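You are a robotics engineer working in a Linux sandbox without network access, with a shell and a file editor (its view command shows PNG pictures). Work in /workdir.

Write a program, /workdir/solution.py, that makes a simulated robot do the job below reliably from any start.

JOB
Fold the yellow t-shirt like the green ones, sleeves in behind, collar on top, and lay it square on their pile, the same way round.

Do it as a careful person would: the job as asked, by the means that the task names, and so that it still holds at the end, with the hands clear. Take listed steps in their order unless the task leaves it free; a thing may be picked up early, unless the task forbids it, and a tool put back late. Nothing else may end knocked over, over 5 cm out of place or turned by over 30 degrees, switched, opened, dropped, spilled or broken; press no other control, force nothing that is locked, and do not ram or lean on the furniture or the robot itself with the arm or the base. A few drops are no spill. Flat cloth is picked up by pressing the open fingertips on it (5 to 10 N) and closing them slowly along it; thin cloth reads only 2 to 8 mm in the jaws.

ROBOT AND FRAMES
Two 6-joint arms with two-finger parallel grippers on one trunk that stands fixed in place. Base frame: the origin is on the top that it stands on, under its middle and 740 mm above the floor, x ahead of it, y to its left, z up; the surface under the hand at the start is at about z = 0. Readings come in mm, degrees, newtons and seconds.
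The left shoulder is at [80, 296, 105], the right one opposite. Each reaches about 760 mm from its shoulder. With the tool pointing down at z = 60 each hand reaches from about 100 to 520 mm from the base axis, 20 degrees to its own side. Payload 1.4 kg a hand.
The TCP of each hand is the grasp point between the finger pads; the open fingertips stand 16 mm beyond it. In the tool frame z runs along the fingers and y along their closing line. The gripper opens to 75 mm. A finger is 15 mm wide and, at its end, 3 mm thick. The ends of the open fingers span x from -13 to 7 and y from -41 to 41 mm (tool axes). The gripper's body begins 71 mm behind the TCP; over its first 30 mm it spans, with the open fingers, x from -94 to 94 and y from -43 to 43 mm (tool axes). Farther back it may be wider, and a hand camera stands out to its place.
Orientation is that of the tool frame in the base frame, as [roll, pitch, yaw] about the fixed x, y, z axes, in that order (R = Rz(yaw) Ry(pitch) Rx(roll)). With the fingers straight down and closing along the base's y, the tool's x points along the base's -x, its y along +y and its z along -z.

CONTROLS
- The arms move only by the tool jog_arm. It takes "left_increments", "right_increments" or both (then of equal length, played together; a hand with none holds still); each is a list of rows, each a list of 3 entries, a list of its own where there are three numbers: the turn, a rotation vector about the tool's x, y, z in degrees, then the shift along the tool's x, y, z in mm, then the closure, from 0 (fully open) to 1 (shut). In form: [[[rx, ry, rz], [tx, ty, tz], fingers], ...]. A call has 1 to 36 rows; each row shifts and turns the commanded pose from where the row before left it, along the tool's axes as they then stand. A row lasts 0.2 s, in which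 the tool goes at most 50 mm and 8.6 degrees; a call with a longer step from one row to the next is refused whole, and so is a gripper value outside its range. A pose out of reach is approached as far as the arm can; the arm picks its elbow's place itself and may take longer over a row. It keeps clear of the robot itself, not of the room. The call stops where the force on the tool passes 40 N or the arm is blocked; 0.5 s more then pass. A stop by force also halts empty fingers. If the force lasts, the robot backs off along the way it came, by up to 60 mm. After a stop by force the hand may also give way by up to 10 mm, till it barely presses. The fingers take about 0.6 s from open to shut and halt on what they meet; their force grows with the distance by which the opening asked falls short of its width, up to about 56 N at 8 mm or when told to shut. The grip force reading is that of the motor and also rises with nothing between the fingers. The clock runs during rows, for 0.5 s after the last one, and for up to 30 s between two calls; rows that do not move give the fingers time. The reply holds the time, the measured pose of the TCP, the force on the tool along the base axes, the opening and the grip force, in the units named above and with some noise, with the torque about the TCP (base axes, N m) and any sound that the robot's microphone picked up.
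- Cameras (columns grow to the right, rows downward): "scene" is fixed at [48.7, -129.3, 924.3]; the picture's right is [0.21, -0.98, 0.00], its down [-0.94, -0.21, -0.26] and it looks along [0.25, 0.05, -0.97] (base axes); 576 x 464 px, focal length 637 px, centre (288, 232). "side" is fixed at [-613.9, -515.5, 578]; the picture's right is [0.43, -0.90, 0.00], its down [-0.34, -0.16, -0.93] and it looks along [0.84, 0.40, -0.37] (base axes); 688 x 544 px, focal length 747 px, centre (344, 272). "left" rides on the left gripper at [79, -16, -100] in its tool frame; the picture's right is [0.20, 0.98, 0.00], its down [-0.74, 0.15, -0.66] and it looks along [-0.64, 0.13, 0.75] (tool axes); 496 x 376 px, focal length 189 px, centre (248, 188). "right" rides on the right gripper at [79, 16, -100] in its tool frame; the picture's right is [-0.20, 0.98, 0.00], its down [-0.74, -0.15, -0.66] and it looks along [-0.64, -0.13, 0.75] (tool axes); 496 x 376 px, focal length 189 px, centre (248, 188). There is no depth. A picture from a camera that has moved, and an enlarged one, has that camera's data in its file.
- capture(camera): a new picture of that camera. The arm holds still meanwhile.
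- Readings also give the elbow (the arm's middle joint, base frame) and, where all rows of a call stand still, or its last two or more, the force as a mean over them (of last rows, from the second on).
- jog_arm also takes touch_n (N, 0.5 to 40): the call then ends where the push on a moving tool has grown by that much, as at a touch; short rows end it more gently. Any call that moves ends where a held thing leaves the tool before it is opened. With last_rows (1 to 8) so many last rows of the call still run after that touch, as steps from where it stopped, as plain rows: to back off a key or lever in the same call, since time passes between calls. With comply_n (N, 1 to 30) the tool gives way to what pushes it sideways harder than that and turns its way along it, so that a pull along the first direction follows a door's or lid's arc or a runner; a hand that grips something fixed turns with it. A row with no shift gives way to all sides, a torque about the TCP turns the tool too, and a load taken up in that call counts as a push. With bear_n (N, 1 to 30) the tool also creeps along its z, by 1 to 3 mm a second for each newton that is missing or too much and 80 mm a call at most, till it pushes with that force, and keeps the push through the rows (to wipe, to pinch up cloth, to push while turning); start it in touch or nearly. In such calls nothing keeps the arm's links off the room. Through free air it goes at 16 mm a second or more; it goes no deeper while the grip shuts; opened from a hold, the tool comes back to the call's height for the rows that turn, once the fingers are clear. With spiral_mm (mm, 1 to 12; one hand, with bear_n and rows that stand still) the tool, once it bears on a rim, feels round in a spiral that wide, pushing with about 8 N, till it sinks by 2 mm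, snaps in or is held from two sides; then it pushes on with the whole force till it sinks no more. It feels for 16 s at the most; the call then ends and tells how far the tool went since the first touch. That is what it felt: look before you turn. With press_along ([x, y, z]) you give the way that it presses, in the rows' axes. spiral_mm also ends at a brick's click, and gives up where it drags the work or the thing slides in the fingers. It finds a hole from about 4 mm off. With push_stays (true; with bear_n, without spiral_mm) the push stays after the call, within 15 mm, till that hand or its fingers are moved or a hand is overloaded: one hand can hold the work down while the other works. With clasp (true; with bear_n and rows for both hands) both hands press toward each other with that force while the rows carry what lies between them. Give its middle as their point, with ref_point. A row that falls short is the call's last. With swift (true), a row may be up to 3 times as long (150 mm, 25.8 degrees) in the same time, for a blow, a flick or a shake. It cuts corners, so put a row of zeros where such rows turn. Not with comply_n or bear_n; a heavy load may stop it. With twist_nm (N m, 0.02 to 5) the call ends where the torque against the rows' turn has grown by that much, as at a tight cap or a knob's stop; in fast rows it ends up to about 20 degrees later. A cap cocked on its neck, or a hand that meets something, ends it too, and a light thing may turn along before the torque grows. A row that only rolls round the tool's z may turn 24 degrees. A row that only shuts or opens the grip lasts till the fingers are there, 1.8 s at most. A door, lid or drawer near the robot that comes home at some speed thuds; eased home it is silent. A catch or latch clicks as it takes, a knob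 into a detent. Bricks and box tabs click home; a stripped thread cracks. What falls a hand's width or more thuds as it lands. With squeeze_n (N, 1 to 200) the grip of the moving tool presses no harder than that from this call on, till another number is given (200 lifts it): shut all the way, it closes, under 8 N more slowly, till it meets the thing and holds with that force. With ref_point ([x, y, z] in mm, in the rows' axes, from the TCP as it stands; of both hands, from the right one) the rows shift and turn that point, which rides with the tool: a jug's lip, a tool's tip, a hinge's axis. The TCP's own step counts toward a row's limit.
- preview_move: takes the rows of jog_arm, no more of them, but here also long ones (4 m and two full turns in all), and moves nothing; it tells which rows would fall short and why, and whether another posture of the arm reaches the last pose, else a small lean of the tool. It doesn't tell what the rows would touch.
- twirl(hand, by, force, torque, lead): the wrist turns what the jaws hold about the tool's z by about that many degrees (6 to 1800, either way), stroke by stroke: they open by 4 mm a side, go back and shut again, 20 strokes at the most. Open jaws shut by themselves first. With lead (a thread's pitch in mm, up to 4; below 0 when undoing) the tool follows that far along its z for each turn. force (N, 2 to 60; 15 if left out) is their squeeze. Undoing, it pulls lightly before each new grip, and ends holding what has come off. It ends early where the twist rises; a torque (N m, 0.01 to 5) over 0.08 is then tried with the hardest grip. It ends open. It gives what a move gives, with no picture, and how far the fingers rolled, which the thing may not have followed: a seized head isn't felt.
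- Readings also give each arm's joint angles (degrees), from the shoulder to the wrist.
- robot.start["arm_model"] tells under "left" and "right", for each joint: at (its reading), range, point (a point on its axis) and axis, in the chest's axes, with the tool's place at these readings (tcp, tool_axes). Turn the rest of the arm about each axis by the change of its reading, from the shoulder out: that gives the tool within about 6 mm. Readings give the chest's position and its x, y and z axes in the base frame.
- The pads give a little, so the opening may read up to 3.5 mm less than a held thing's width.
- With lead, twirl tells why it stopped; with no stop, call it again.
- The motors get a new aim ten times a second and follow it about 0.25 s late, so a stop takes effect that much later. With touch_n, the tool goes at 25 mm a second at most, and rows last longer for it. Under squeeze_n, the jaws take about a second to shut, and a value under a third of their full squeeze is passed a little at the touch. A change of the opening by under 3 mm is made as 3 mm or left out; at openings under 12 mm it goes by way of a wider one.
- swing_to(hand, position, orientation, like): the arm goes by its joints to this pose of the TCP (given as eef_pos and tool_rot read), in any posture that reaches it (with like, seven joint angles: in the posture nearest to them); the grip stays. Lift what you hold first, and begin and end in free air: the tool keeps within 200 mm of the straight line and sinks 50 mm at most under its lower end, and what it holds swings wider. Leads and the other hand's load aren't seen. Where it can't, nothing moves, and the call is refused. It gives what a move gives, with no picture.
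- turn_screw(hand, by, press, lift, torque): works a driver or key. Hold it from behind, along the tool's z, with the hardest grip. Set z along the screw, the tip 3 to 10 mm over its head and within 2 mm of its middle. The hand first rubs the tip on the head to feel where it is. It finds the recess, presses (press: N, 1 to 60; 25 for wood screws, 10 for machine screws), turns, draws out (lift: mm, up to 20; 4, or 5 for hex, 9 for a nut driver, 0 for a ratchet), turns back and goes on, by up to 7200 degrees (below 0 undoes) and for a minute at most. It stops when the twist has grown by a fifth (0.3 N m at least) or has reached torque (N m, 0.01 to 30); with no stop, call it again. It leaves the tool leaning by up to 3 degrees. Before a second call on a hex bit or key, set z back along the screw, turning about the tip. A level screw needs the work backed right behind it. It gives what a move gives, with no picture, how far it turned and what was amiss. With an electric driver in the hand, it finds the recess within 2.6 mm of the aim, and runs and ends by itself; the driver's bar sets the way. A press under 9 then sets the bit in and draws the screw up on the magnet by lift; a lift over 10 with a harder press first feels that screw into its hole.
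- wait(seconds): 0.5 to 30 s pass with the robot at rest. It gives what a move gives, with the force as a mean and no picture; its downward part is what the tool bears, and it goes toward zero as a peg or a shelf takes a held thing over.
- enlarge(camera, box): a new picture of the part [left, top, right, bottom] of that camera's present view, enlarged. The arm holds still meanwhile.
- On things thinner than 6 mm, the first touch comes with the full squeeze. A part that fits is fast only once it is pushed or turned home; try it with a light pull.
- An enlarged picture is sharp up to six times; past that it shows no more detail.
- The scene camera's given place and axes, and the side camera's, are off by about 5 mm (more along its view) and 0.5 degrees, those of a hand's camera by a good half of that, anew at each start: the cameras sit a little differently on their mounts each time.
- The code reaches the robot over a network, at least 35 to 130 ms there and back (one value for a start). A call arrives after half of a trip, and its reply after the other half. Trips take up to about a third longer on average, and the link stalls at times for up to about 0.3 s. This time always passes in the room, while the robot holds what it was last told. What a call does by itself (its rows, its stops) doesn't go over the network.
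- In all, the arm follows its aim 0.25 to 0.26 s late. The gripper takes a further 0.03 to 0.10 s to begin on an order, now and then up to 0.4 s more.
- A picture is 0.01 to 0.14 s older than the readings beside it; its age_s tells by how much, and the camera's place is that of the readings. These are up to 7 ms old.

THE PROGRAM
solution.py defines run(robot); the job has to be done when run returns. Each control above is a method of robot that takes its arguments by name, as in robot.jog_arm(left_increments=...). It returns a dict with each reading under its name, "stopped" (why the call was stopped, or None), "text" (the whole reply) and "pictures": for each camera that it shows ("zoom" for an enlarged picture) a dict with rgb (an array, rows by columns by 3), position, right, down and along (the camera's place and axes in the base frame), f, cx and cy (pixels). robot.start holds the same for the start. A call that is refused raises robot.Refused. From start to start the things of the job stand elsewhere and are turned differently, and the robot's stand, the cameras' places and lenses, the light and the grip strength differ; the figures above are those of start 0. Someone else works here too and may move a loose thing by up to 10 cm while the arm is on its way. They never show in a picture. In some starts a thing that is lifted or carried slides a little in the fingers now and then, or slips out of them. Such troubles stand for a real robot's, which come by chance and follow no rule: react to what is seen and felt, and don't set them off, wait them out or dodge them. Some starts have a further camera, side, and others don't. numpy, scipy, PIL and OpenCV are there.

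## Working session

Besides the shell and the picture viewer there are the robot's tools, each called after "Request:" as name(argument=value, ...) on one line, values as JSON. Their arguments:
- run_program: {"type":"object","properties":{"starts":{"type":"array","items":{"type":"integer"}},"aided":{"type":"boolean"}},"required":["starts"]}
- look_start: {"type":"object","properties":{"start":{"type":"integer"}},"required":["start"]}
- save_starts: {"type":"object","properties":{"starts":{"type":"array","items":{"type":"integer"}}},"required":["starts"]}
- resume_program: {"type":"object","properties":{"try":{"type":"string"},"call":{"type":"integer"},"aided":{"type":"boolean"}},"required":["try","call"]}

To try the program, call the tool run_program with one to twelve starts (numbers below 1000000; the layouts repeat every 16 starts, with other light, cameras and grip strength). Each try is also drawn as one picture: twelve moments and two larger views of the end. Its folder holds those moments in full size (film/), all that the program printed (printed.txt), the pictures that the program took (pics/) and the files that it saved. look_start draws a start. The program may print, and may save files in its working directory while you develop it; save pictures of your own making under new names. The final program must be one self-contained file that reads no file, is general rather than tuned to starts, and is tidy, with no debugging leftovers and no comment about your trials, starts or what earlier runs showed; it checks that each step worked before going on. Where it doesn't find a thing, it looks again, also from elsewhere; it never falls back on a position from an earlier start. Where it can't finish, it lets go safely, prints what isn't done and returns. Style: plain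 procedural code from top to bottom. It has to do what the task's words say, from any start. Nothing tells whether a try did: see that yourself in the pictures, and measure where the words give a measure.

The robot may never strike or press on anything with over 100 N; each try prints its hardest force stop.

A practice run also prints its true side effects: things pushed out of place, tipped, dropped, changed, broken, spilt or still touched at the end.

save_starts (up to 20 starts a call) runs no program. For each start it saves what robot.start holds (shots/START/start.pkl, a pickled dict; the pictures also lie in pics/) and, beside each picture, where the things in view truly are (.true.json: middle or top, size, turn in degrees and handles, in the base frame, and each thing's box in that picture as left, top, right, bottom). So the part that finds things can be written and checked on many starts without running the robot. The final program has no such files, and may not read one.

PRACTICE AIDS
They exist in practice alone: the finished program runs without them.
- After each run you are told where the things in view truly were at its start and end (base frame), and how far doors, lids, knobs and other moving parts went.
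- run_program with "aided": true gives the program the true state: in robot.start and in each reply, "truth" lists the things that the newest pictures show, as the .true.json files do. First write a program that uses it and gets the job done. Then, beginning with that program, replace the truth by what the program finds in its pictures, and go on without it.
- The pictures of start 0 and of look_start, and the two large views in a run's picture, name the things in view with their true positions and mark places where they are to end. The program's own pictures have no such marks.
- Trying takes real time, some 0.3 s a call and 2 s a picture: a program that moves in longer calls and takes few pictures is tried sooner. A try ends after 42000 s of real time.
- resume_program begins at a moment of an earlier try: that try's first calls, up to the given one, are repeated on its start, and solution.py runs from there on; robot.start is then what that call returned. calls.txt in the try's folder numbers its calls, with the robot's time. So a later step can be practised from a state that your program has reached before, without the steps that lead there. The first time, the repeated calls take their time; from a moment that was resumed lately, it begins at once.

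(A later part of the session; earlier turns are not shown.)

```bash
cd /workdir; cat parts/0[0-4]*.py 2>/dev/null; cat parts/05_dev.py parts/10_arm.py
```

```text
CAP = 340.0
import numpy as np; np.set_printoptions(suppress=True, linewidth=250)
def log(*a):
    with open("log.txt", "a") as f:
        print(*a, file=f)


def check_paths(paths):
    if last["time"] > CAP and not room.get("capped"):
        room["capped"] = True
        raise Unfinished("time cap")
    for h, p in paths.items():
        s = slack(h, p)
        if s.min() < -2.5: log("REACH", h, s.min().round(1), p[s.argmin()].round())
    both = [paths.get(h, aim[h][None]) for h in SIDE]
    n = max(len(b) for b in both)
    g = arms_apart(*[b[np.minimum(np.arange(n), len(b) - 1)] for b in both])
    if g.min() < 22: log("ARMS", g.min().round(), g.argmin(), n, [b[min(g.argmin(), len(b) - 1), :6].round().astype(int).tolist() for b in both])


def show(tag="", hands=("left", "right")):
    log(tag, last["time"], *[f"{h[0]} {measured(h)[:6].round().astype(int).tolist()} e{(measured(h)-aim[h])[:3].round().astype(int).tolist()} gap {last[h+'_finger_gap']}".replace(", ", ",") for h in hands])


def told(r):
    for t in r.get("truth", []):
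        if "yellow" in t["name"]:
            log("   truth", str([t["own_corners"], t["neck"], t["lies_open"], t["top_z"], t["corners"]]).replace(".0,", ",").replace(".0]", "]").replace(" ", ""))
        elif "green" in t["name"] and room.get(("green", t["centre"][2] > 20)) != t["centre"]:
            room["green", t["centre"][2] > 20] = t["centre"]; log("   green", t["centre"], t["yaw"] + 90, t["tilt"])


def boxed(b):
    log("BOX", last["time"], b["middle"].round(), round(heading(b["axis"])), b["size"].round(), round(b["fill"], 2), round(b["out"]))


def peek(robot):
    p = 0.5 * (aim["left"][:3] + aim["right"][:3]); p[2] = max(p[2] - 110, 60)
    if room.get("side"):
        u, z = project(room["side"], p); r = 230 * room["side"]["f"] / z
        told(robot.enlarge(camera="side", box=[int(max(0, u[0] - r)), int(max(0, u[1] - r)), int(min(688, u[0] + r)), int(min(544, u[1] + r))]))
    told(robot.capture(camera="right")); robot.capture(camera="left")


import cv2
import numpy as np
from scipy import interpolate, ndimage, optimize, spatial
from scipy.spatial.transform import Rotation as Rot

# ---------------------------------------------------------------- the arms
# A hand's pose is [x, y, z, tilt, lean, spin, closure]: the fingertips stand at x, y, z; the fingers
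# tilt from straight down away from the arm's base, lean sideways, and spin about themselves.

SIDE = {"left": 1.0, "right": -1.0}
OTHER = {"left": "right", "right": "left"}
DOWN = np.diag([-1.0, 1.0, -1.0])
UPPER_ARM, FOREARM, FOREARM_BEND = 264.0, 252.2, 13.76
WRIST, HAND, HAND_OFFSET = 74.0, 165.7, 44.5
FINGERTIPS = np.array([-3.0, 0.0, 16.0])
JOINT_LOW = np.array([-135.0, -83.0, 7.0, -84.0, 8.0, -113.0])
JOINT_HIGH = np.array([135.0, 113.0, 169.0, 84.0, 172.0, 113.0])
MAST = np.array([[0.0, 0.0, 0.0], [0.0, 0.0, 70.0], [-200.0, 0.0, 750.0]])
UP = np.array([0.0, 0.0, 1.0])

room = {"wall": (np.array([0.70, 0.714, 0.0]), 541.0)}
aim = {}
last = {}


class Unfinished(Exception):
    """The job cannot go on; the message tells why."""


def unit(v):
    return np.asarray(v, float) / max(np.linalg.norm(v), 1e-9)


def heading(v):
    return np.degrees(np.arctan2(v[1], v[0]))


def toward(degrees):
    return np.array([np.cos(np.radians(degrees)), np.sin(np.radians(degrees))])


def left_of(v):
    return np.array([-v[1], v[0]])


def wrap(degrees):
    return (degrees + 180.0) % 360.0 - 180.0


def foot(hand):
    return np.array([60.0, 300.0 * SIDE[hand], 0.0])


def reach(hand, p):
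    return np.linalg.norm(p[:2] - foot(hand)[:2])


def facing(hand, p):
    p = np.asarray(p, float)
    return np.degrees(np.arctan2(p[..., 1] - foot(hand)[1], p[..., 0] - foot(hand)[0]))


def axes_of(hand, poses):
    """Tool axes (n, 3, 3) of poses (n, 7)."""
    poses = np.atleast_2d(poses)
    wrist = Rot.from_euler("YXZ", poses[:, 3:6] * [-1, 1, -1], degrees=True)
    return (Rot.from_euler("z", facing(hand, poses)[:, None], degrees=True) * wrist).as_matrix() @ DOWN


def pose_of(hand, p, axes, closure):
    """The pose with the fingertips at p and these tool axes; or one pose for each of many axes."""
    turned = Rot.from_euler("z", -facing(hand, p), degrees=True) * Rot.from_matrix(axes @ DOWN)
    poses = np.zeros(np.shape(axes)[:-2] + (7,))
    poses[..., :3], poses[..., 3:6], poses[..., 6] = p, turned.as_euler("YXZ", degrees=True) * [-1, 1, -1], closure
    return poses


def posture(hand, poses):
    """Joint angles and the places of the arm's parts for poses (n, 7)."""
    poses = np.atleast_2d(poses)
    R = axes_of(hand, poses)
    p = poses[:, :3] - R @ FINGERTIPS
    x, z = R[:, :, 0], R[:, :, 2]
    root = foot(hand) + 105.0 * UP
    w = p - HAND_OFFSET * x - HAND * z - root
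    yaw = np.arctan2(w[:, 1], w[:, 0])
    out = np.stack([np.cos(yaw), np.sin(yaw), 0 * yaw], 1)
    pitch = np.arctan2((z * out).sum(1), z[:, 2]) % (2 * np.pi)
    r = (w * out).sum(1) - 20.0 - WRIST * np.sin(pitch)
    h = w[:, 2] - WRIST * np.cos(pitch)
    cosine = (r * r + h * h - UPPER_ARM ** 2 - FOREARM ** 2) / (2 * UPPER_ARM * FOREARM)
    bend = np.arccos(np.clip(cosine, -1, 1))
    shoulder = np.arctan2(r, h) - np.arctan2(FOREARM * np.sin(bend), UPPER_ARM + FOREARM * np.cos(bend))
    elbow = bend + np.radians(FOREARM_BEND)
    x0 = np.cos(pitch)[:, None] * out - np.sin(pitch)[:, None] * UP
    roll = np.arctan2((x * np.cross(z, x0)).sum(1), (x * x0).sum(1))
    swing = np.arccos(np.clip((z * np.cross(UP, out)).sum(1), -1, 1))
    angles = np.degrees(np.stack([yaw, shoulder, elbow, pitch - shoulder - elbow, swing, roll], 1))
    parts = {
        "shoulder": root + 20.0 * out,
        "elbow": root + (20.0 + UPPER_ARM * np.sin(shoulder))[:, None] * out + UPPER_ARM * np.cos(shoulder)[:, None] * UP,
        "wrist": root + (20.0 + r)[:, None] * out + h[:, None] * UP,
        "cuff": root + w,
        "body": p + R @ np.array([-44.0, 0.0, -90.0]),
        "camera": p + R @ np.array([79.0, -16.0 * SIDE[hand], -100.0]),
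        "motor": root + w - 50.0 * x0,
        "tip": poses[:, :3],
    }
    return angles, 200.0 * (np.interp(poses[:, 2], [15.0, 40.0, 160.0], [0.68, 0.84, 0.95]) - cosine), parts


def segment_distance(p, a, b):
    d = b - a
    s = np.clip(((p - a) * d).sum(-1) / (d * d).sum(-1), 0, 1)
    return np.linalg.norm(p - a - s[..., None] * d, axis=-1)


def slack(hand, poses):
    """How far poses stay inside the joints' ranges and clear of robot and room; below 0 they don't."""
    angles, stretch, parts = posture(hand, poses)
    normal, wall = room["wall"]
    gaps = [segment_distance(parts["camera"], parts["shoulder"], parts["elbow"]) - 62.0,
            np.linalg.norm(parts["camera"] - parts["shoulder"], axis=1) - 85.0,
            parts["camera"][:, 2] - 32.0, parts["body"][:, 2] - 48.0]
    for name, radius in (("tip", 22.0), ("camera", 28.0), ("body", 62.0), ("cuff", 50.0), ("motor", 45.0), ("wrist", 55.0)):
        at = parts[name]
        gaps += [wall - 10.0 - radius - at @ normal,
                 segment_distance(at, foot(hand), foot(hand) + 105.0 * UP) - 45.0 - radius,
                 segment_distance(at, MAST[0], MAST[1]) - 55.0 - radius,
                 segment_distance(at, MAST[1], MAST[2]) - 28.0 - radius]
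    in_range = np.minimum(angles - JOINT_LOW, JOINT_HIGH - angles).min(1)
    return np.minimum(np.minimum(in_range, stretch), np.min(gaps, axis=0) / 2.0)


def arm_balls(hand, poses):
    """The arm as a chain of balls: middles (n, m, 3) and radii (m)."""
    parts = posture(hand, poses)[2]
    balls = [(parts["camera"], 26.0), (parts["body"], 60.0), (parts["cuff"], 48.0), (parts["motor"], 42.0), (parts["tip"], 14.0),
             (0.5 * (parts["tip"] + parts["body"]), 38.0)]
    for a, b in (("shoulder", "elbow"), ("elbow", "wrist")):
        balls += [(parts[a] + s * (parts[b] - parts[a]) + 20.0 * UP, 48.0) for s in (0.25, 0.5, 0.75, 1.0)]
    return np.stack([b[0] for b in balls], 1), np.array([b[1] for b in balls])


def arms_apart(left, right):
    """The gap between the two arms for paired poses."""
    a, ra = arm_balls("left", left)
    b, rb = arm_balls("right", right)
    return (np.linalg.norm(a[:, :, None] - b[:, None], axis=3) - ra[:, None] - rb).min((1, 2))


def within_reach(hand, poses):
    """The poses, each with its tilt changed as little as the arm needs."""
    poses = np.array(np.atleast_2d(poses), float)
    changes = np.array(sorted(np.arange(-60.0, 121.0, 3.0), key=abs))
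    tried = np.repeat(poses[:, None], len(changes), 1)
    tried[:, :, 3] += changes
    room_left = slack(hand, tried.reshape(-1, 7)).reshape(len(poses), -1)
    return tried[np.arange(len(poses)), np.argmax(np.minimum(room_left, 0.0), axis=1)]


def plan_paths(routes, speed):
    """One pose a row for each hand, through its waypoints; the hands pass their waypoints together."""
    count = max(len(r) for r in routes.values())
    points = {h: np.array([aim[h]] + [r[min(i, len(r) - 1)] for i in range(count)], float)
              for h, r in routes.items()}
    spans = np.max([np.abs(np.diff(w, axis=0) * [1, 1, 1, 3, 3, 3, 60]).max(1) for w in points.values()], axis=0)
    marks = np.concatenate([[0.0]] + [i + np.linspace(0, 1, int(s / 12.0) + 2)[1:] for i, s in enumerate(spans)])
    fine, cost = {}, np.full(len(marks) - 1, 1e-4)
    for hand, w in points.items():
        path = within_reach(hand, np.stack([np.interp(marks, np.arange(count + 1), c) for c in w.T], 1))
        path[1:-1, 3] = ndimage.uniform_filter1d(path[:, 3], 3, mode="nearest")[1:-1]
        path[0] = w[0]
        R = Rot.from_matrix(axes_of(hand, path))
        turn = np.degrees((R[:-1].inv() * R[1:]).magnitude())
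        shift = np.linalg.norm(np.diff(path[:, :3] - R.apply(FINGERTIPS), axis=0), axis=1)
        cost = np.max([cost, shift / (0.2 * speed), turn / (8.0 if speed <= 245 else 16.0), np.abs(np.diff(path[:, 6])) / 0.34], axis=0)
        fine[hand] = path
    clock = np.concatenate([[0.0], np.cumsum(cost)])
    ticks = np.linspace(0, clock[-1], int(np.ceil(clock[-1] - 1e-6)) + 1)[1:]
    return {h: np.stack([np.interp(ticks, clock, c) for c in path.T], 1) for h, path in fine.items()}


def measured(hand):
    axes = Rot.from_euler("xyz", last[hand + "_tool_rot"], degrees=True).as_matrix()
    gap = last[hand + "_finger_gap"]
    closure = 1.0 if gap < 12.0 else opening(gap)
    return pose_of(hand, np.array(last[hand + "_eef_pos"], float) + axes @ FINGERTIPS, axes, closure)


def anchor(robot, hand):
    """Makes the commanded pose known again: the hand is sent to where it stands."""
    aim[hand] = measured(hand)
    try:
        last.update(robot.swing_to(hand=hand, position=last[hand + "_eef_pos"], orientation=last[hand + "_tool_rot"]))
    except robot.Refused as e:
        log("ANCHOR", e)  # DEV
        pass


def rows_of(hand, path):
    """The rows that take a hand from where it is aimed through a path's poses."""
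    poses = np.vstack([aim[hand], path])
    R = Rot.from_matrix(axes_of(hand, poses))
    turns = (R[:-1].inv() * R[1:]).as_rotvec(degrees=True)
    shifts = R[:-1].inv().apply(np.diff(poses[:, :3] - R.apply(FINGERTIPS), axis=0))
    return [[t.tolist(), s.tolist(), float(np.clip(c, 0, 1))] for t, s, c in zip(turns, shifts, poses[1:, 6])]


def play(robot, paths):
    """Sends the hands along paths of one pose a row. False if the robot stopped short."""
    count = max(len(p) for p in paths.values())
    paths = {h: np.asarray(p)[np.minimum(np.arange(count), len(p) - 1)] for h, p in paths.items()}
    for first in range(0, count, 36):
        rows = {hand + "_increments": rows_of(hand, path[first:first + 36]) for hand, path in paths.items()}
        swift = any(np.linalg.norm(turn) > 8.55 or np.linalg.norm(shift) > 49.5 for some in rows.values() for turn, shift, _ in some)
        reply = robot.jog_arm(**rows, **({"swift": True} if swift else {}))
        last.update(reply)
        for hand, path in paths.items():
            aim[hand] = np.array(path[first:first + 36][-1])
        if reply["stopped"] or any("out of reach" in key for key in reply):
            log("STOP", reply["stopped"], [str(v)[:90] for k, v in reply.items() if "out of reach" in k], [(measured(h)[:3].round().tolist(), last[h + "_force"]) for h in paths])  # DEV
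            for hand in paths:
                anchor(robot, hand)
            return False
    return True


def move(robot, routes, speed=240.0, rest=0):
    paths = plan_paths(routes, speed)
    check_paths(paths)  # DEV
    return play(robot, {h: np.vstack([p] + [p[-1:]] * rest) for h, p in paths.items()})


def changed(pose, xy=None, z=None, tilt=None, lean=None, spin=None, closure=None):
    """A copy of a pose with some of its values replaced."""
    pose = np.array(pose, float)
    for where, value in ((slice(0, 2), xy), (2, z), (3, tilt), (4, lean), (5, spin), (6, closure)):
        if value is not None:
            pose[where] = value
    return pose


def opening(mm):
    return 1.0 - mm / 75.0
```

```bash
cd /workdir; cat parts/20_hands.py parts/30_sight.py
```

```text
# ---------------------------------------------------------------- handling cloth

ELBOW_ROOM = 36.0


def parked(hand):
    """A pose that leaves the table free for the scene camera."""
    return np.array([*{"left": (60.0, 480.0), "right": (130.0, -510.0)}[hand], 110.0, 0.0, 0.0, 0.0, opening(40)])


def ready(hand):
    """The pose by way of which a hand leaves its parking place and returns to it."""
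    return changed(parked(hand), xy=foot(hand)[:2] + [190.0, -20.0 * SIDE[hand]], z=130.0)


def grip_choices(hand, xy, closing, leeway, z):
    """Poses that pinch at a point along a heading, as (cost, pose), best first."""
    ways = np.array([(closing + half + turn, tilt, lean, abs(turn), abs(lean))
                     for half in (0.0, 180.0) for turn in np.arange(-leeway, leeway + 1.0, 15.0)
                     for tilt in np.arange(-60.0, 61.0, 5.0) for lean in (0.0, -10.0, 10.0, -20.0, 20.0)])
    axes = Rot.from_euler("ZYX", np.stack([ways[:, 0] - 90.0, -ways[:, 1], ways[:, 2]], 1), degrees=True).as_matrix() @ DOWN
    poses = pose_of(hand, np.array([xy[0], xy[1], z]), axes, 0.0)
    out = 10.0 * unit(xy - foot(hand)[:2])
    fits = np.min([slack(hand, poses + [*step, 0, 0, 0, 0]) for step in ((0, 0, 0), (*out, 30), (*-out, 30))], axis=0) >= 0
    radial = np.abs(np.sin(np.radians(poses[:, 5]))) * max(reach(hand, xy) - 380.0, 0.0)
    cost = np.abs(ways[:, 1]) + 4.0 * ways[:, 4] + 0.35 * ways[:, 3] + 0.04 * np.abs(poses[:, 5]) + 0.4 * radial
    return [(cost[i], poses[i]) for i in np.argsort(cost) if fits[i]]


def holds(hand):
    return 0.8 < last[hand + "_finger_gap"] < 25.0 and aim[hand][6] > 0.99


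def route_to(hand, pose, clear):
    """Waypoints through free air to a pose."""
    route = [changed(aim[hand], z=max(aim[hand][2], clear))]
    if SIDE[hand] * (aim[hand][1] - foot(hand)[1]) > 60.0 and aim[hand][0] < 200.0:
        route.append(changed(ready(hand), spin=0.4 * pose[5], closure=pose[6]))
    return route + [changed(pose, z=max(pose[2], clear)), pose]


def give_of(hand, xy):
    """How far beyond the fingertips the soft arm has to be sent to press with about 7 N."""
    return 13.0 + 0.04 * max(reach(hand, xy) - 240.0, 0.0)


def droop_of(hand, xy):
    """How much lower than they read the fingertips of a far stretched arm may stand."""
    return 0.12 * max(reach(hand, xy) - 430.0, 0.0)


def closing_line(hand, pose, way):
    """The level direction in which the fingers close, the one of its two senses that lies nearer to way."""
    line = unit(axes_of(hand, pose)[0, :2, 1])
    return line if line @ way > 0 else -line


def pinch(robot, grips, inward, wanted=None, gap=36.0, clear=75.0, press=True):
    """Presses the open fingertips on the cloth and closes them. grips: hand -> pose; inward: hand -> way into the cloth.

    With wanted (hand -> depth) a hand takes an edge: its camera sets one finger about so far inside that edge,
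    and the hand moves as it closes, so that this finger stands still.
    Returns the holds: for each hand its pose and how far inside the edge it has closed."""
    lines = {h: closing_line(h, g, inward[h]) for h, g in grips.items()}
    slides = {h: (0.5 * gap if wanted else 8.0) * line for h, line in lines.items()}
    shorts = {h: (0.9 if wanted else 0.0) * droop_of(h, g) * toward(facing(h, g)) for h, g in grips.items()}
    starts = {h: within_reach(h, changed(g, g[:2] - slides[h] + shorts[h], closure=opening(gap)))[0] for h, g in grips.items()}
    hovers = {h: changed(s, z=s[2] + 20.0 + droop_of(h, s)) for h, s in starts.items()}
    routes = {h: route_to(h, hover, starts[h][2] + clear) for h, hover in hovers.items()}
    longest = max(len(r) for r in routes.values())
    if not move(robot, {h: r[:1] * (longest - len(r)) + r for h, r in routes.items()}, speed=300.0):
        return {}
    show("  hover", grips)  # DEV
    lows = {h: changed(s, s[:2] - 0.5 * np.clip(measured(h)[:2] - s[:2], -12.0, 12.0),
                       s[2] + (7.0 - 0.8 * give_of(h, s) + 0.5 * droop_of(h, s) if press else 0.0)) for h, s in starts.items()}
    play(robot, {h: np.array([0.5 * (hovers[h] + low), low, low]) for h, low in lows.items()})
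    wanted, astray = wanted or dict.fromkeys(grips, 0.0), list(grips) if wanted else []
    depths = dict(wanted)
    for moves_left in (2, 1, 0):
        paths = {}
        for hand in astray:
            inside = edge_under(robot.capture(camera=hand)["pictures"][hand], measured(hand)[:3], lines[hand])
            depths[hand] = wanted[hand] if inside is None else inside + 0.5 * gap
            log("  edge", hand, inside, measured(hand)[:3].round())  # DEV
            if abs(wanted[hand] - depths[hand]) > 7.0 and moves_left:
                top = max(hovers[hand][2], measured(hand)[2] + 18.0 + droop_of(hand, lows[hand]))
                lifted = changed(lows[hand], z=top)
                step = np.clip(wanted[hand] - depths[hand], -25.0, 25.0) * lines[hand]
                lows[hand] = within_reach(hand, changed(lows[hand], lows[hand][:2] + step))[0]
                over = changed(lows[hand], z=top)
                paths[hand] = np.array([lifted, lifted, lifted, over, over, 0.5 * (over + lows[hand]), lows[hand], lows[hand]])
        astray = list(paths)
        if paths:
            play(robot, paths)
    held, paths = {}, {}
    for hand, grip in grips.items():
        at, slide = measured(hand), slides[hand]
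        deeper = max(aim[hand][2] - at[2] + give_of(hand, at), 3.0) if press else 0.0
        back = unit(foot(hand)[:2] - at[:2])
        pressed = changed(aim[hand], aim[hand][:2] + 0.7 * deeper * back, aim[hand][2] - deeper)
        shut = changed(pressed, pressed[:2] + slide + 0.6 * droop_of(hand, at) * back, pressed[2] - 2.0, closure=1.0)
        paths[hand] = np.vstack([0.5 * (aim[hand] + pressed), np.linspace(pressed, shut, 6), shut])
        held[hand] = (changed(grip, at[:2] + slide, at[2], closure=1.0),
                      wanted[hand] + np.clip(depths[hand] - wanted[hand], -10.0, 10.0))
    for _ in range(3):
        if play(robot, paths):
            break
        paths = {h: np.vstack([np.linspace(aim[h], path[-1], 7)[1:], path[-1]]) for h, path in paths.items()}
    show("  pinch", grips)  # DEV
    return held


def take_hold(robot, grips, inward, depths=None, gap=36.0, least=0.0, aside=0.0):
    """Pinches; a hand that holds nothing, or less than least, tries again farther in and aside. Returns the holds, or None."""
    if grips is None:
        log("NO GRIP")  # DEV
        return None
    held = pinch(robot, grips, inward, depths, gap)
    again = {h: changed(g, g[:2] + 6.0 * inward[h] + aside) for h, g in grips.items() if not holds(h) or last[h + "_finger_gap"] < least}
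    if again:
        move(robot, {h: [changed(aim[h], closure=opening(30.0)), changed(aim[h], z=grips[h][2] + 50.0, closure=opening(30.0))] for h in again})
        held.update(pinch(robot, again, inward, depths and {h: depths[h] + 6.0 for h in again}, gap + 6.0, 50.0))
    if all(holds(hand) for hand in grips):
        return held
    let_go(robot)
    return None


def carry(robot, routes, speed, rest=0):
    """Moves hands that hold cloth. If one loses it or is stopped on the way, both set it down and the answer is False."""
    arrived = move(robot, routes, speed, rest) or all(np.linalg.norm(aim[h][:3] - route[-1][:3]) < 30.0 for h, route in routes.items())
    if arrived and all(holds(hand) for hand in routes):
        return True
    let_go(robot)
    return False


def set_down(robot, routes, speed):
    """Carries cloth along routes; their last step makes up for how far the soft arms have trailed until then."""
    if not carry(robot, {h: route[:-1] for h, route in routes.items()}, speed):
        return False
    lags = {h: np.clip(aim[h][:2] - measured(h)[:2], -12.0, 12.0) for h in routes}
    return carry(robot, {h: [changed(route[-1], route[-1][:2] + lags[h])] for h, route in routes.items()}, 0.7 * speed)


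def held_at(hand, xy, z):
    """The pose of a hand that holds cloth at a point, as upright as it can."""
    return changed(aim[hand], xy, z, tilt=min(aim[hand][3], 20.0), lean=0.0)


def is_parked(hand):
    return np.linalg.norm(aim[hand][:3] - parked(hand)[:3]) < 1.0


def park(robot, leads):
    """Sends hands to their parking places by way of leads (hand -> waypoints); one by one if they are stopped."""
    routes = {h: lead + [ready(h), parked(h)] for h, lead in leads.items() if not is_parked(h)}
    if not routes or move(robot, routes, speed=300.0):
        return
    for hand in 2 * list(routes):
        clear = changed(aim[hand], aim[hand][:2] + 0.25 * (ready(hand)[:2] - aim[hand][:2]), max(aim[hand][2], 100.0) + 20.0)
        if is_parked(hand) or move(robot, {hand: [clear, ready(hand), parked(hand)]}):
            continue
        axes = axes_of(hand, ready(hand))[0]
        try:
            last.update(robot.swing_to(hand=hand, position=(ready(hand)[:3] - axes @ FINGERTIPS).tolist(),
                                       orientation=Rot.from_matrix(axes).as_euler("xyz", degrees=True).tolist()))
            aim[hand] = changed(ready(hand), closure=aim[hand][6])
        except robot.Refused:
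            continue


def let_go(robot, away=None, gap=24.0, hands=tuple(SIDE), stay=False):
    """Lowers what the hands hold, opens them, strokes the cloth out along away (hand -> step) and parks them."""
    shut = [hand for hand in hands if aim[hand][6] > 0.9]
    high = [hand for hand in shut if holds(hand) and aim[hand][2] > 90.0]
    if high:
        move(robot, {h: [changed(aim[h], z=70.0)] for h in high})
    if shut:
        play(robot, {h: np.array([changed(aim[h], z=aim[h][2] + k, closure=opening(gap)) for k in (0.6, 1.2, 1.8)]) for h in shut})
    leads = {h: 2 * [changed(aim[h], z=max(aim[h][2], 110.0))] for h in hands}
    for hand in shut:
        off = aim[hand][:2] + (away[hand] if away else 0.0)
        leads[hand] = [changed(aim[hand], off, aim[hand][2] + (25.0 if aim[hand][3] < 60.0 else 6.0), closure=opening(gap)),
                       changed(aim[hand], off + 30.0 * unit(ready(hand)[:2] - off), aim[hand][2] + 80.0, closure=opening(gap))]
    if stay:
        move(robot, leads, speed=300.0)
    else:
        park(robot, leads)


def carried(hand, grip, xy, z, upright=1.0, turn=0.0):
    """The pose of a hand that has carried its hold elsewhere, turned it, and come so much of the way upright."""
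    spin = grip[5] + wrap(facing(hand, xy) - facing(hand, grip)) - turn
    return changed(grip, xy, z, (1.0 - upright) * grip[3], (1.0 - upright) * grip[4], spin, 1.0)


def grips_for(wishes, z=0.0):
    """The best poses to pinch with, or None. wishes: hand -> (point, closing heading, leeway)."""
    choices = {}
    for hand, (xy, closing, leeway) in wishes.items():
        choices[hand] = grip_choices(hand, np.asarray(xy, float), closing, leeway, z)[:100]
        if not choices[hand]:
            return None
    if len(choices) == 1:
        return {hand: found[0][1] for hand, found in choices.items()}
    pairs = sorted(((a + b, left, right) for a, left in choices["left"] for b, right in choices["right"]), key=lambda p: p[0])
    clear = arms_apart(np.array([p[1] for p in pairs]), np.array([p[2] for p in pairs])) >= ELBOW_ROOM
    return dict(zip(SIDE, pairs[np.argmax(clear)][1:])) if clear.any() else None


def leaned_apart(routes, gap=ELBOW_ROOM):
    """Routes of both hands, with the hands leaned and spun as little as it takes to keep the arms a gap apart."""
    leans, spins = np.array([(lean, spin) for lean in np.arange(0.0, 41.0, 5.0) for spin in (0.0, -15.0, 15.0)]).T
    i, j = np.indices((len(leans), len(leans))).reshape(2, -1)
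    cost = leans[i] ** 2 + leans[j] ** 2 + 2.0 * (spins[i] ** 2 + spins[j] ** 2)
    result = {hand: [] for hand in SIDE}
    for poses in zip(routes["left"], routes["right"]):
        hinge = np.array([*left_of(unit(poses[0][:2] - poses[1][:2])), 0.0])
        tried = []
        for hand, pose in zip(SIDE, poses):
            turns = Rot.from_rotvec(np.outer(leans, SIDE[hand] * hinge), degrees=True) * Rot.from_rotvec(np.outer(spins, UP), degrees=True)
            tried.append(within_reach(hand, pose_of(hand, pose[:3], turns.as_matrix() @ axes_of(hand, pose)[0], pose[6])))
        fits = np.minimum(slack("left", tried[0]), 0.0)[i] + np.minimum(slack("right", tried[1]), 0.0)[j]
        best = np.argmax(300.0 * (np.minimum(arms_apart(tried[0][i], tried[1][j]), gap) + 3.0 * fits) - cost)
        result["left"].append(tried[0][i[best]])
        result["right"].append(tried[1][j[best]])
    return result


def tipped(hand, pose, way, degrees):
    """The pose with the hand's body leaned toward a level direction."""
    turn = Rot.from_rotvec(degrees * np.array([*left_of(unit(way)), 0.0]), degrees=True)
    return pose_of(hand, pose[:3], turn.as_matrix() @ axes_of(hand, pose)[0], pose[6])


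def arc(hand, hold, step, end, rise, tip):
    """Waypoints that carry a held edge over by a step; the hand ends higher by end and leaned that way by tip."""
    lift = 0.5 * give_of(hand, hold)
    route = [changed(hold, z=hold[2] + lift)]
    for s in np.linspace(0.0, 1.0, 7)[1:]:
        z = hold[2] + lift + (end - lift) * s + rise * np.linalg.norm(step) * np.sin(np.pi * s)
        route.append(tipped(hand, carried(hand, hold, hold[:2] + (0.5 - 0.5 * np.cos(np.pi * s)) * step, z, s), step, tip * s))
    return route


# ---------------------------------------------------------------- seeing
# Pictures are redrawn as seen from straight above, on one grid over the table.

CELL = 2.0
GRID = np.stack(np.meshgrid(np.arange(-160.0, 800.0, CELL), np.arange(-760.0, 620.0, CELL), indexing="ij"), -1)


def project(picture, points):
    """Pixel (column, row) and depth of points (..., 3)."""
    d = np.asarray(points, float) - picture["position"]
    depth = d @ np.asarray(picture["along"], float)
    scale = picture["f"] / np.maximum(depth, 1.0)
    return np.stack([picture["cx"] + scale * (d @ np.asarray(picture["right"], float)),
                     picture["cy"] + scale * (d @ np.asarray(picture["down"], float))], -1), depth


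def sample(picture, xy, z):
    """The picture's colours at places (rows, columns, 2) of a level plane, and which of them it shows."""
    pixels, depth = project(picture, np.concatenate([xy, np.full(xy.shape[:2] + (1,), float(z))], -1))
    rgb = np.asarray(picture["rgb"], np.float32)
    shown = (depth > 20.0) & (pixels > 1.0).all(-1) & (pixels < np.array(rgb.shape[1::-1]) - 1.0).all(-1)
    pixels = np.clip(pixels - 0.5, -5.0, 5000.0).astype(np.float32)
    return cv2.remap(cv2.GaussianBlur(rgb, (0, 0), 0.8), pixels[..., 0], pixels[..., 1], cv2.INTER_LINEAR), shown


def tints(colours):
    """How yellow and how green colours are, whatever their brightness."""
    r, g, b = np.moveaxis(np.log(colours + 4.0), -1, 0)
    return (g - b) - 0.6 * (r - g), g - r


def largest_patch(mask, least=1.0):
    """The largest patch of a mask, with those that have at least this share of its size."""
    labels, count = ndimage.label(ndimage.binary_opening(mask, iterations=1))
    if not count:
        return np.zeros_like(mask)
    sizes = np.bincount(labels.ravel())[1:]
    return ndimage.binary_fill_holes(np.isin(labels, 1 + np.flatnonzero(sizes >= least * sizes.max())))


def yellow_mask(colours, shown, least):
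    """Where the yellow cloth is, told from the bare table round it."""
    yellow, green = tints(colours)
    lit = shown & (colours.max(-1) > 0.3 * np.percentile(colours.max(-1)[shown], 80))
    warm = lit & (green < -0.03)
    if warm.sum() < 200:
        return np.zeros_like(shown)
    table, cloth = np.percentile(yellow[warm], [20.0, 99.0])
    if cloth - table < 0.2:
        return np.zeros_like(shown)
    for _ in range(3):
        mask = largest_patch(shown & (green < 0.0) & (colours.max(-1) > 25.0) & (yellow > 0.5 * (table + cloth)), least)
        rim = ndimage.binary_dilation(mask, iterations=12) & ~ndimage.binary_dilation(mask, iterations=3) & warm
        if mask.sum() < 50 or rim.sum() < 50:
            break
        table, cloth = np.median(yellow[rim]), np.median(yellow[mask])
    return mask


def outline_of(mask):
    contour = max(cv2.findContours(mask.astype(np.uint8), cv2.RETR_EXTERNAL, cv2.CHAIN_APPROX_NONE)[0], key=len)[:, 0]
    return GRID[contour[:, 1], contour[:, 0]]


def on_table(xy):
    normal, wall = room["wall"]
    return (xy @ normal[:2] < wall - 3.0) & (xy @ normal[:2] > -240.0)


def shirt_in(picture, z=4.0, least=1.0):
    """The places that the yellow shirt and its print cover, its outline, and where the bare table shows; or None."""
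    colours, shown = sample(picture, GRID, z)
    shown &= on_table(GRID)
    mask = yellow_mask(colours, shown, least) if shown.any() else shown
    if mask.sum() * CELL ** 2 < 4000.0:
        return None
    sealed = ndimage.binary_fill_holes(mask | ndimage.binary_closing(mask, iterations=6))
    printed = ndimage.binary_opening(sealed & (colours[..., 2] > colours[..., 0] + 3.0) & (colours[..., 2] > colours[..., 1]))
    mask = ndimage.binary_fill_holes(mask | printed)
    warmth, light = np.log((colours[..., 0] + 4.0) / (colours[..., 2] + 4.0)), colours.max(-1)
    bare = shown & ~mask & (warmth > np.median(warmth[shown & ~mask]) - 0.16) & (light > 0.42 * np.median(light[shown]))
    return {"mask": mask, "points": GRID[mask], "outline": outline_of(mask), "area": mask.sum() * CELL ** 2, "print": GRID[printed],
            "bare": bare, "picture": picture}


def edges_along(points, origin, axis, stations):
    """The cloth's right and left edges (offsets to the left of an axis) at stations along that axis."""
    along, across = (points - origin) @ axis, (points - origin) @ left_of(axis)
    slices = [across[np.abs(along - v) <= 2.5] for v in stations]
    return np.array([(s.min(), s.max()) if len(s) else (np.nan, np.nan) for s in slices])


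def stitched(shirt, middle, inward, offsets, edge):
    """Whether a line of stitches runs just inside an edge; edge is how far inward it lies at offsets from its middle."""
    along, steps = np.arange(offsets[0], offsets[-1]), np.arange(-45.0, 70.0)
    colours, _ = sample(shirt["picture"], middle - along[:, None, None] * left_of(inward) + steps[:, None] * inward, 6.0)
    line = ndimage.gaussian_filter(np.log(colours[..., :2].sum(-1) + 8.0), (4.0, 1.2), order=(0, 2))
    near = np.abs(steps - np.interp(along, offsets, edge)[:, None] - 16.0) < 8.0
    return np.percentile((line * near).max(1), 15.0) > 0.012


def reach_past(shirt, places, out):
    """How far the cloth reaches past places, along out; nan where something hides its edge."""
    past = np.array([edges_along(shirt["points"], place, -left_of(out), [0.0])[0, 1] for place in places])
    cells = np.nan_to_num((places + np.outer(past + 9.0, out) - GRID[0, 0]) / CELL).astype(int)
    return np.where(shirt["bare"][cells[:, 0], cells[:, 1]], past, np.nan)


def body_frame(shirt, axis):
    """The middle of the hem, the direction to the collar, the width and the length of a shirt that lies flat."""
    points = shirt["points"]
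    hem = points.mean(0)
    for _ in range(3):
        hem = hem + axis * np.percentile((points - hem) @ axis, 1.0)
        stations = np.arange(35.0, 230.0, 8.0)
        edges = edges_along(points, hem, axis, stations)
        seen = np.isfinite(edges[:, 0])
        slope, offset = np.polyfit(stations[seen], edges[seen].mean(1), 1)
        hem, axis = hem + offset * left_of(axis), unit(axis + slope * left_of(axis))
    ends = edges_along(points, hem, -left_of(axis), np.arange(-60.0, 61.0, 10.0))
    start = np.nanmedian(ends[:, 0])
    return {"hem": hem + start * axis, "axis": axis, "width": np.nanmedian(edges[:, 1] - edges[:, 0]) + CELL,
            "length": np.nanpercentile(ends[:, 1], 75) - start + CELL}


def box_of(shirt, axis):
    """The rectangle that a folded shirt fills, with how fully it does and how far anything sticks out of it."""
    origin = shirt["points"].mean(0)
    best = None
    for turn in np.arange(-24.0, 25.0, 1.0):
        way = toward(heading(axis) + turn)
        frame = np.array([way, left_of(way)])
        local = (shirt["points"] - origin) @ frame.T
        low, high = np.percentile(local, [1.5, 98.5], axis=0)
        size = (high - low) / 0.97
        if best is None or size.prod() < best["size"].prod():
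            best = {"middle": origin + 0.5 * (low + high) @ frame, "axis": way, "size": size, "fill": shirt["area"] / size.prod(),
                    "out": (np.abs(local - 0.5 * (low + high)) - 0.5 * size).max()}
    return best


def edge_under(picture, tips, inward):
    """How far inside the cloth's edge the point between the fingertips stands, along inward; None if no edge shows."""
    steps = np.arange(-62.0, 62.5, 1.0)
    near = left_of(inward) * np.sign(left_of(inward) @ (np.asarray(picture["position"], float)[:2] - tips[:2]))
    colours, _ = sample(picture, tips[:2] + steps[None, :, None] * inward + np.arange(6.0, 15.0, 2.0)[:, None, None] * near, tips[2] + 2.0)
    yellow = np.median(tints(colours)[0], axis=0)
    yellow = np.clip(yellow, *np.percentile(yellow, [20.0, 80.0]))
    rise = np.convolve(yellow, np.repeat([1.0, -1.0], 12) / 12.0, "valid")
    return -(steps[np.argmax(rise)] + 11.5) if rise.max() > 0.1 else None


def plate_seen(picture, hand):
    """Where the inner end of an arm's base plate seems to be, and where it is; None if it is out of view."""
    x, y = np.meshgrid(np.arange(-25.0, 145.5, 0.5), np.arange(145.0, 265.5, 0.5), indexing="ij")
    plate = (np.abs(x - foot(hand)[0]) < 35.0) & (y > 200.0)
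    colours, shown = sample(picture, np.stack([x, SIDE[hand] * y], -1)[50:-50, 50:-50], 2.0)
    if shown.mean() < 0.3:
        return None
    dark, bright = np.percentile(colours.sum(-1)[shown], [3.0, 80.0])
    vote = shown * np.clip(4.0 * (0.5 * (dark + bright) - colours.sum(-1)) / (bright - dark + 1.0), -1.0, 1.0)
    fit = cv2.matchTemplate(2.0 * plate.astype(np.float32) - 1.0, vote.astype(np.float32), cv2.TM_CCORR) / np.abs(vote).sum()
    if fit.max() < 0.8:
        return None
    shift = 25.0 - 0.5 * np.array(np.unravel_index(np.argmax(fit), fit.shape))
    place = np.array([foot(hand)[0], 200.0 * SIDE[hand], 2.0])
    return place + [shift[0], SIDE[hand] * shift[1], 0.0], place


def remounted(picture, error):
    """The picture with its camera shifted (mm) and turned (degrees) by error."""
    turn = Rot.from_rotvec(error[3:], degrees=True)
    axes = {k: turn.apply(np.array(picture[k], float)) for k in ("right", "down", "along")}
    return {**picture, **axes, "position": np.asarray(picture["position"], float) + error[:3]}


def scene_error(picture):
    """How the scene camera sits on its mount, judged by the robot's own base plates."""
    marks = [mark for mark in (plate_seen(picture, hand) for hand in SIDE) if mark]

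    def misfit(error):
        pixels = [project(remounted(picture, error), true)[0] - project(picture, seen)[0] for seen, true in marks]
        return np.concatenate(pixels + [error / [5.0, 5.0, 8.0, 0.5, 0.5, 0.5]])

    return optimize.least_squares(misfit, np.zeros(6)).x
```

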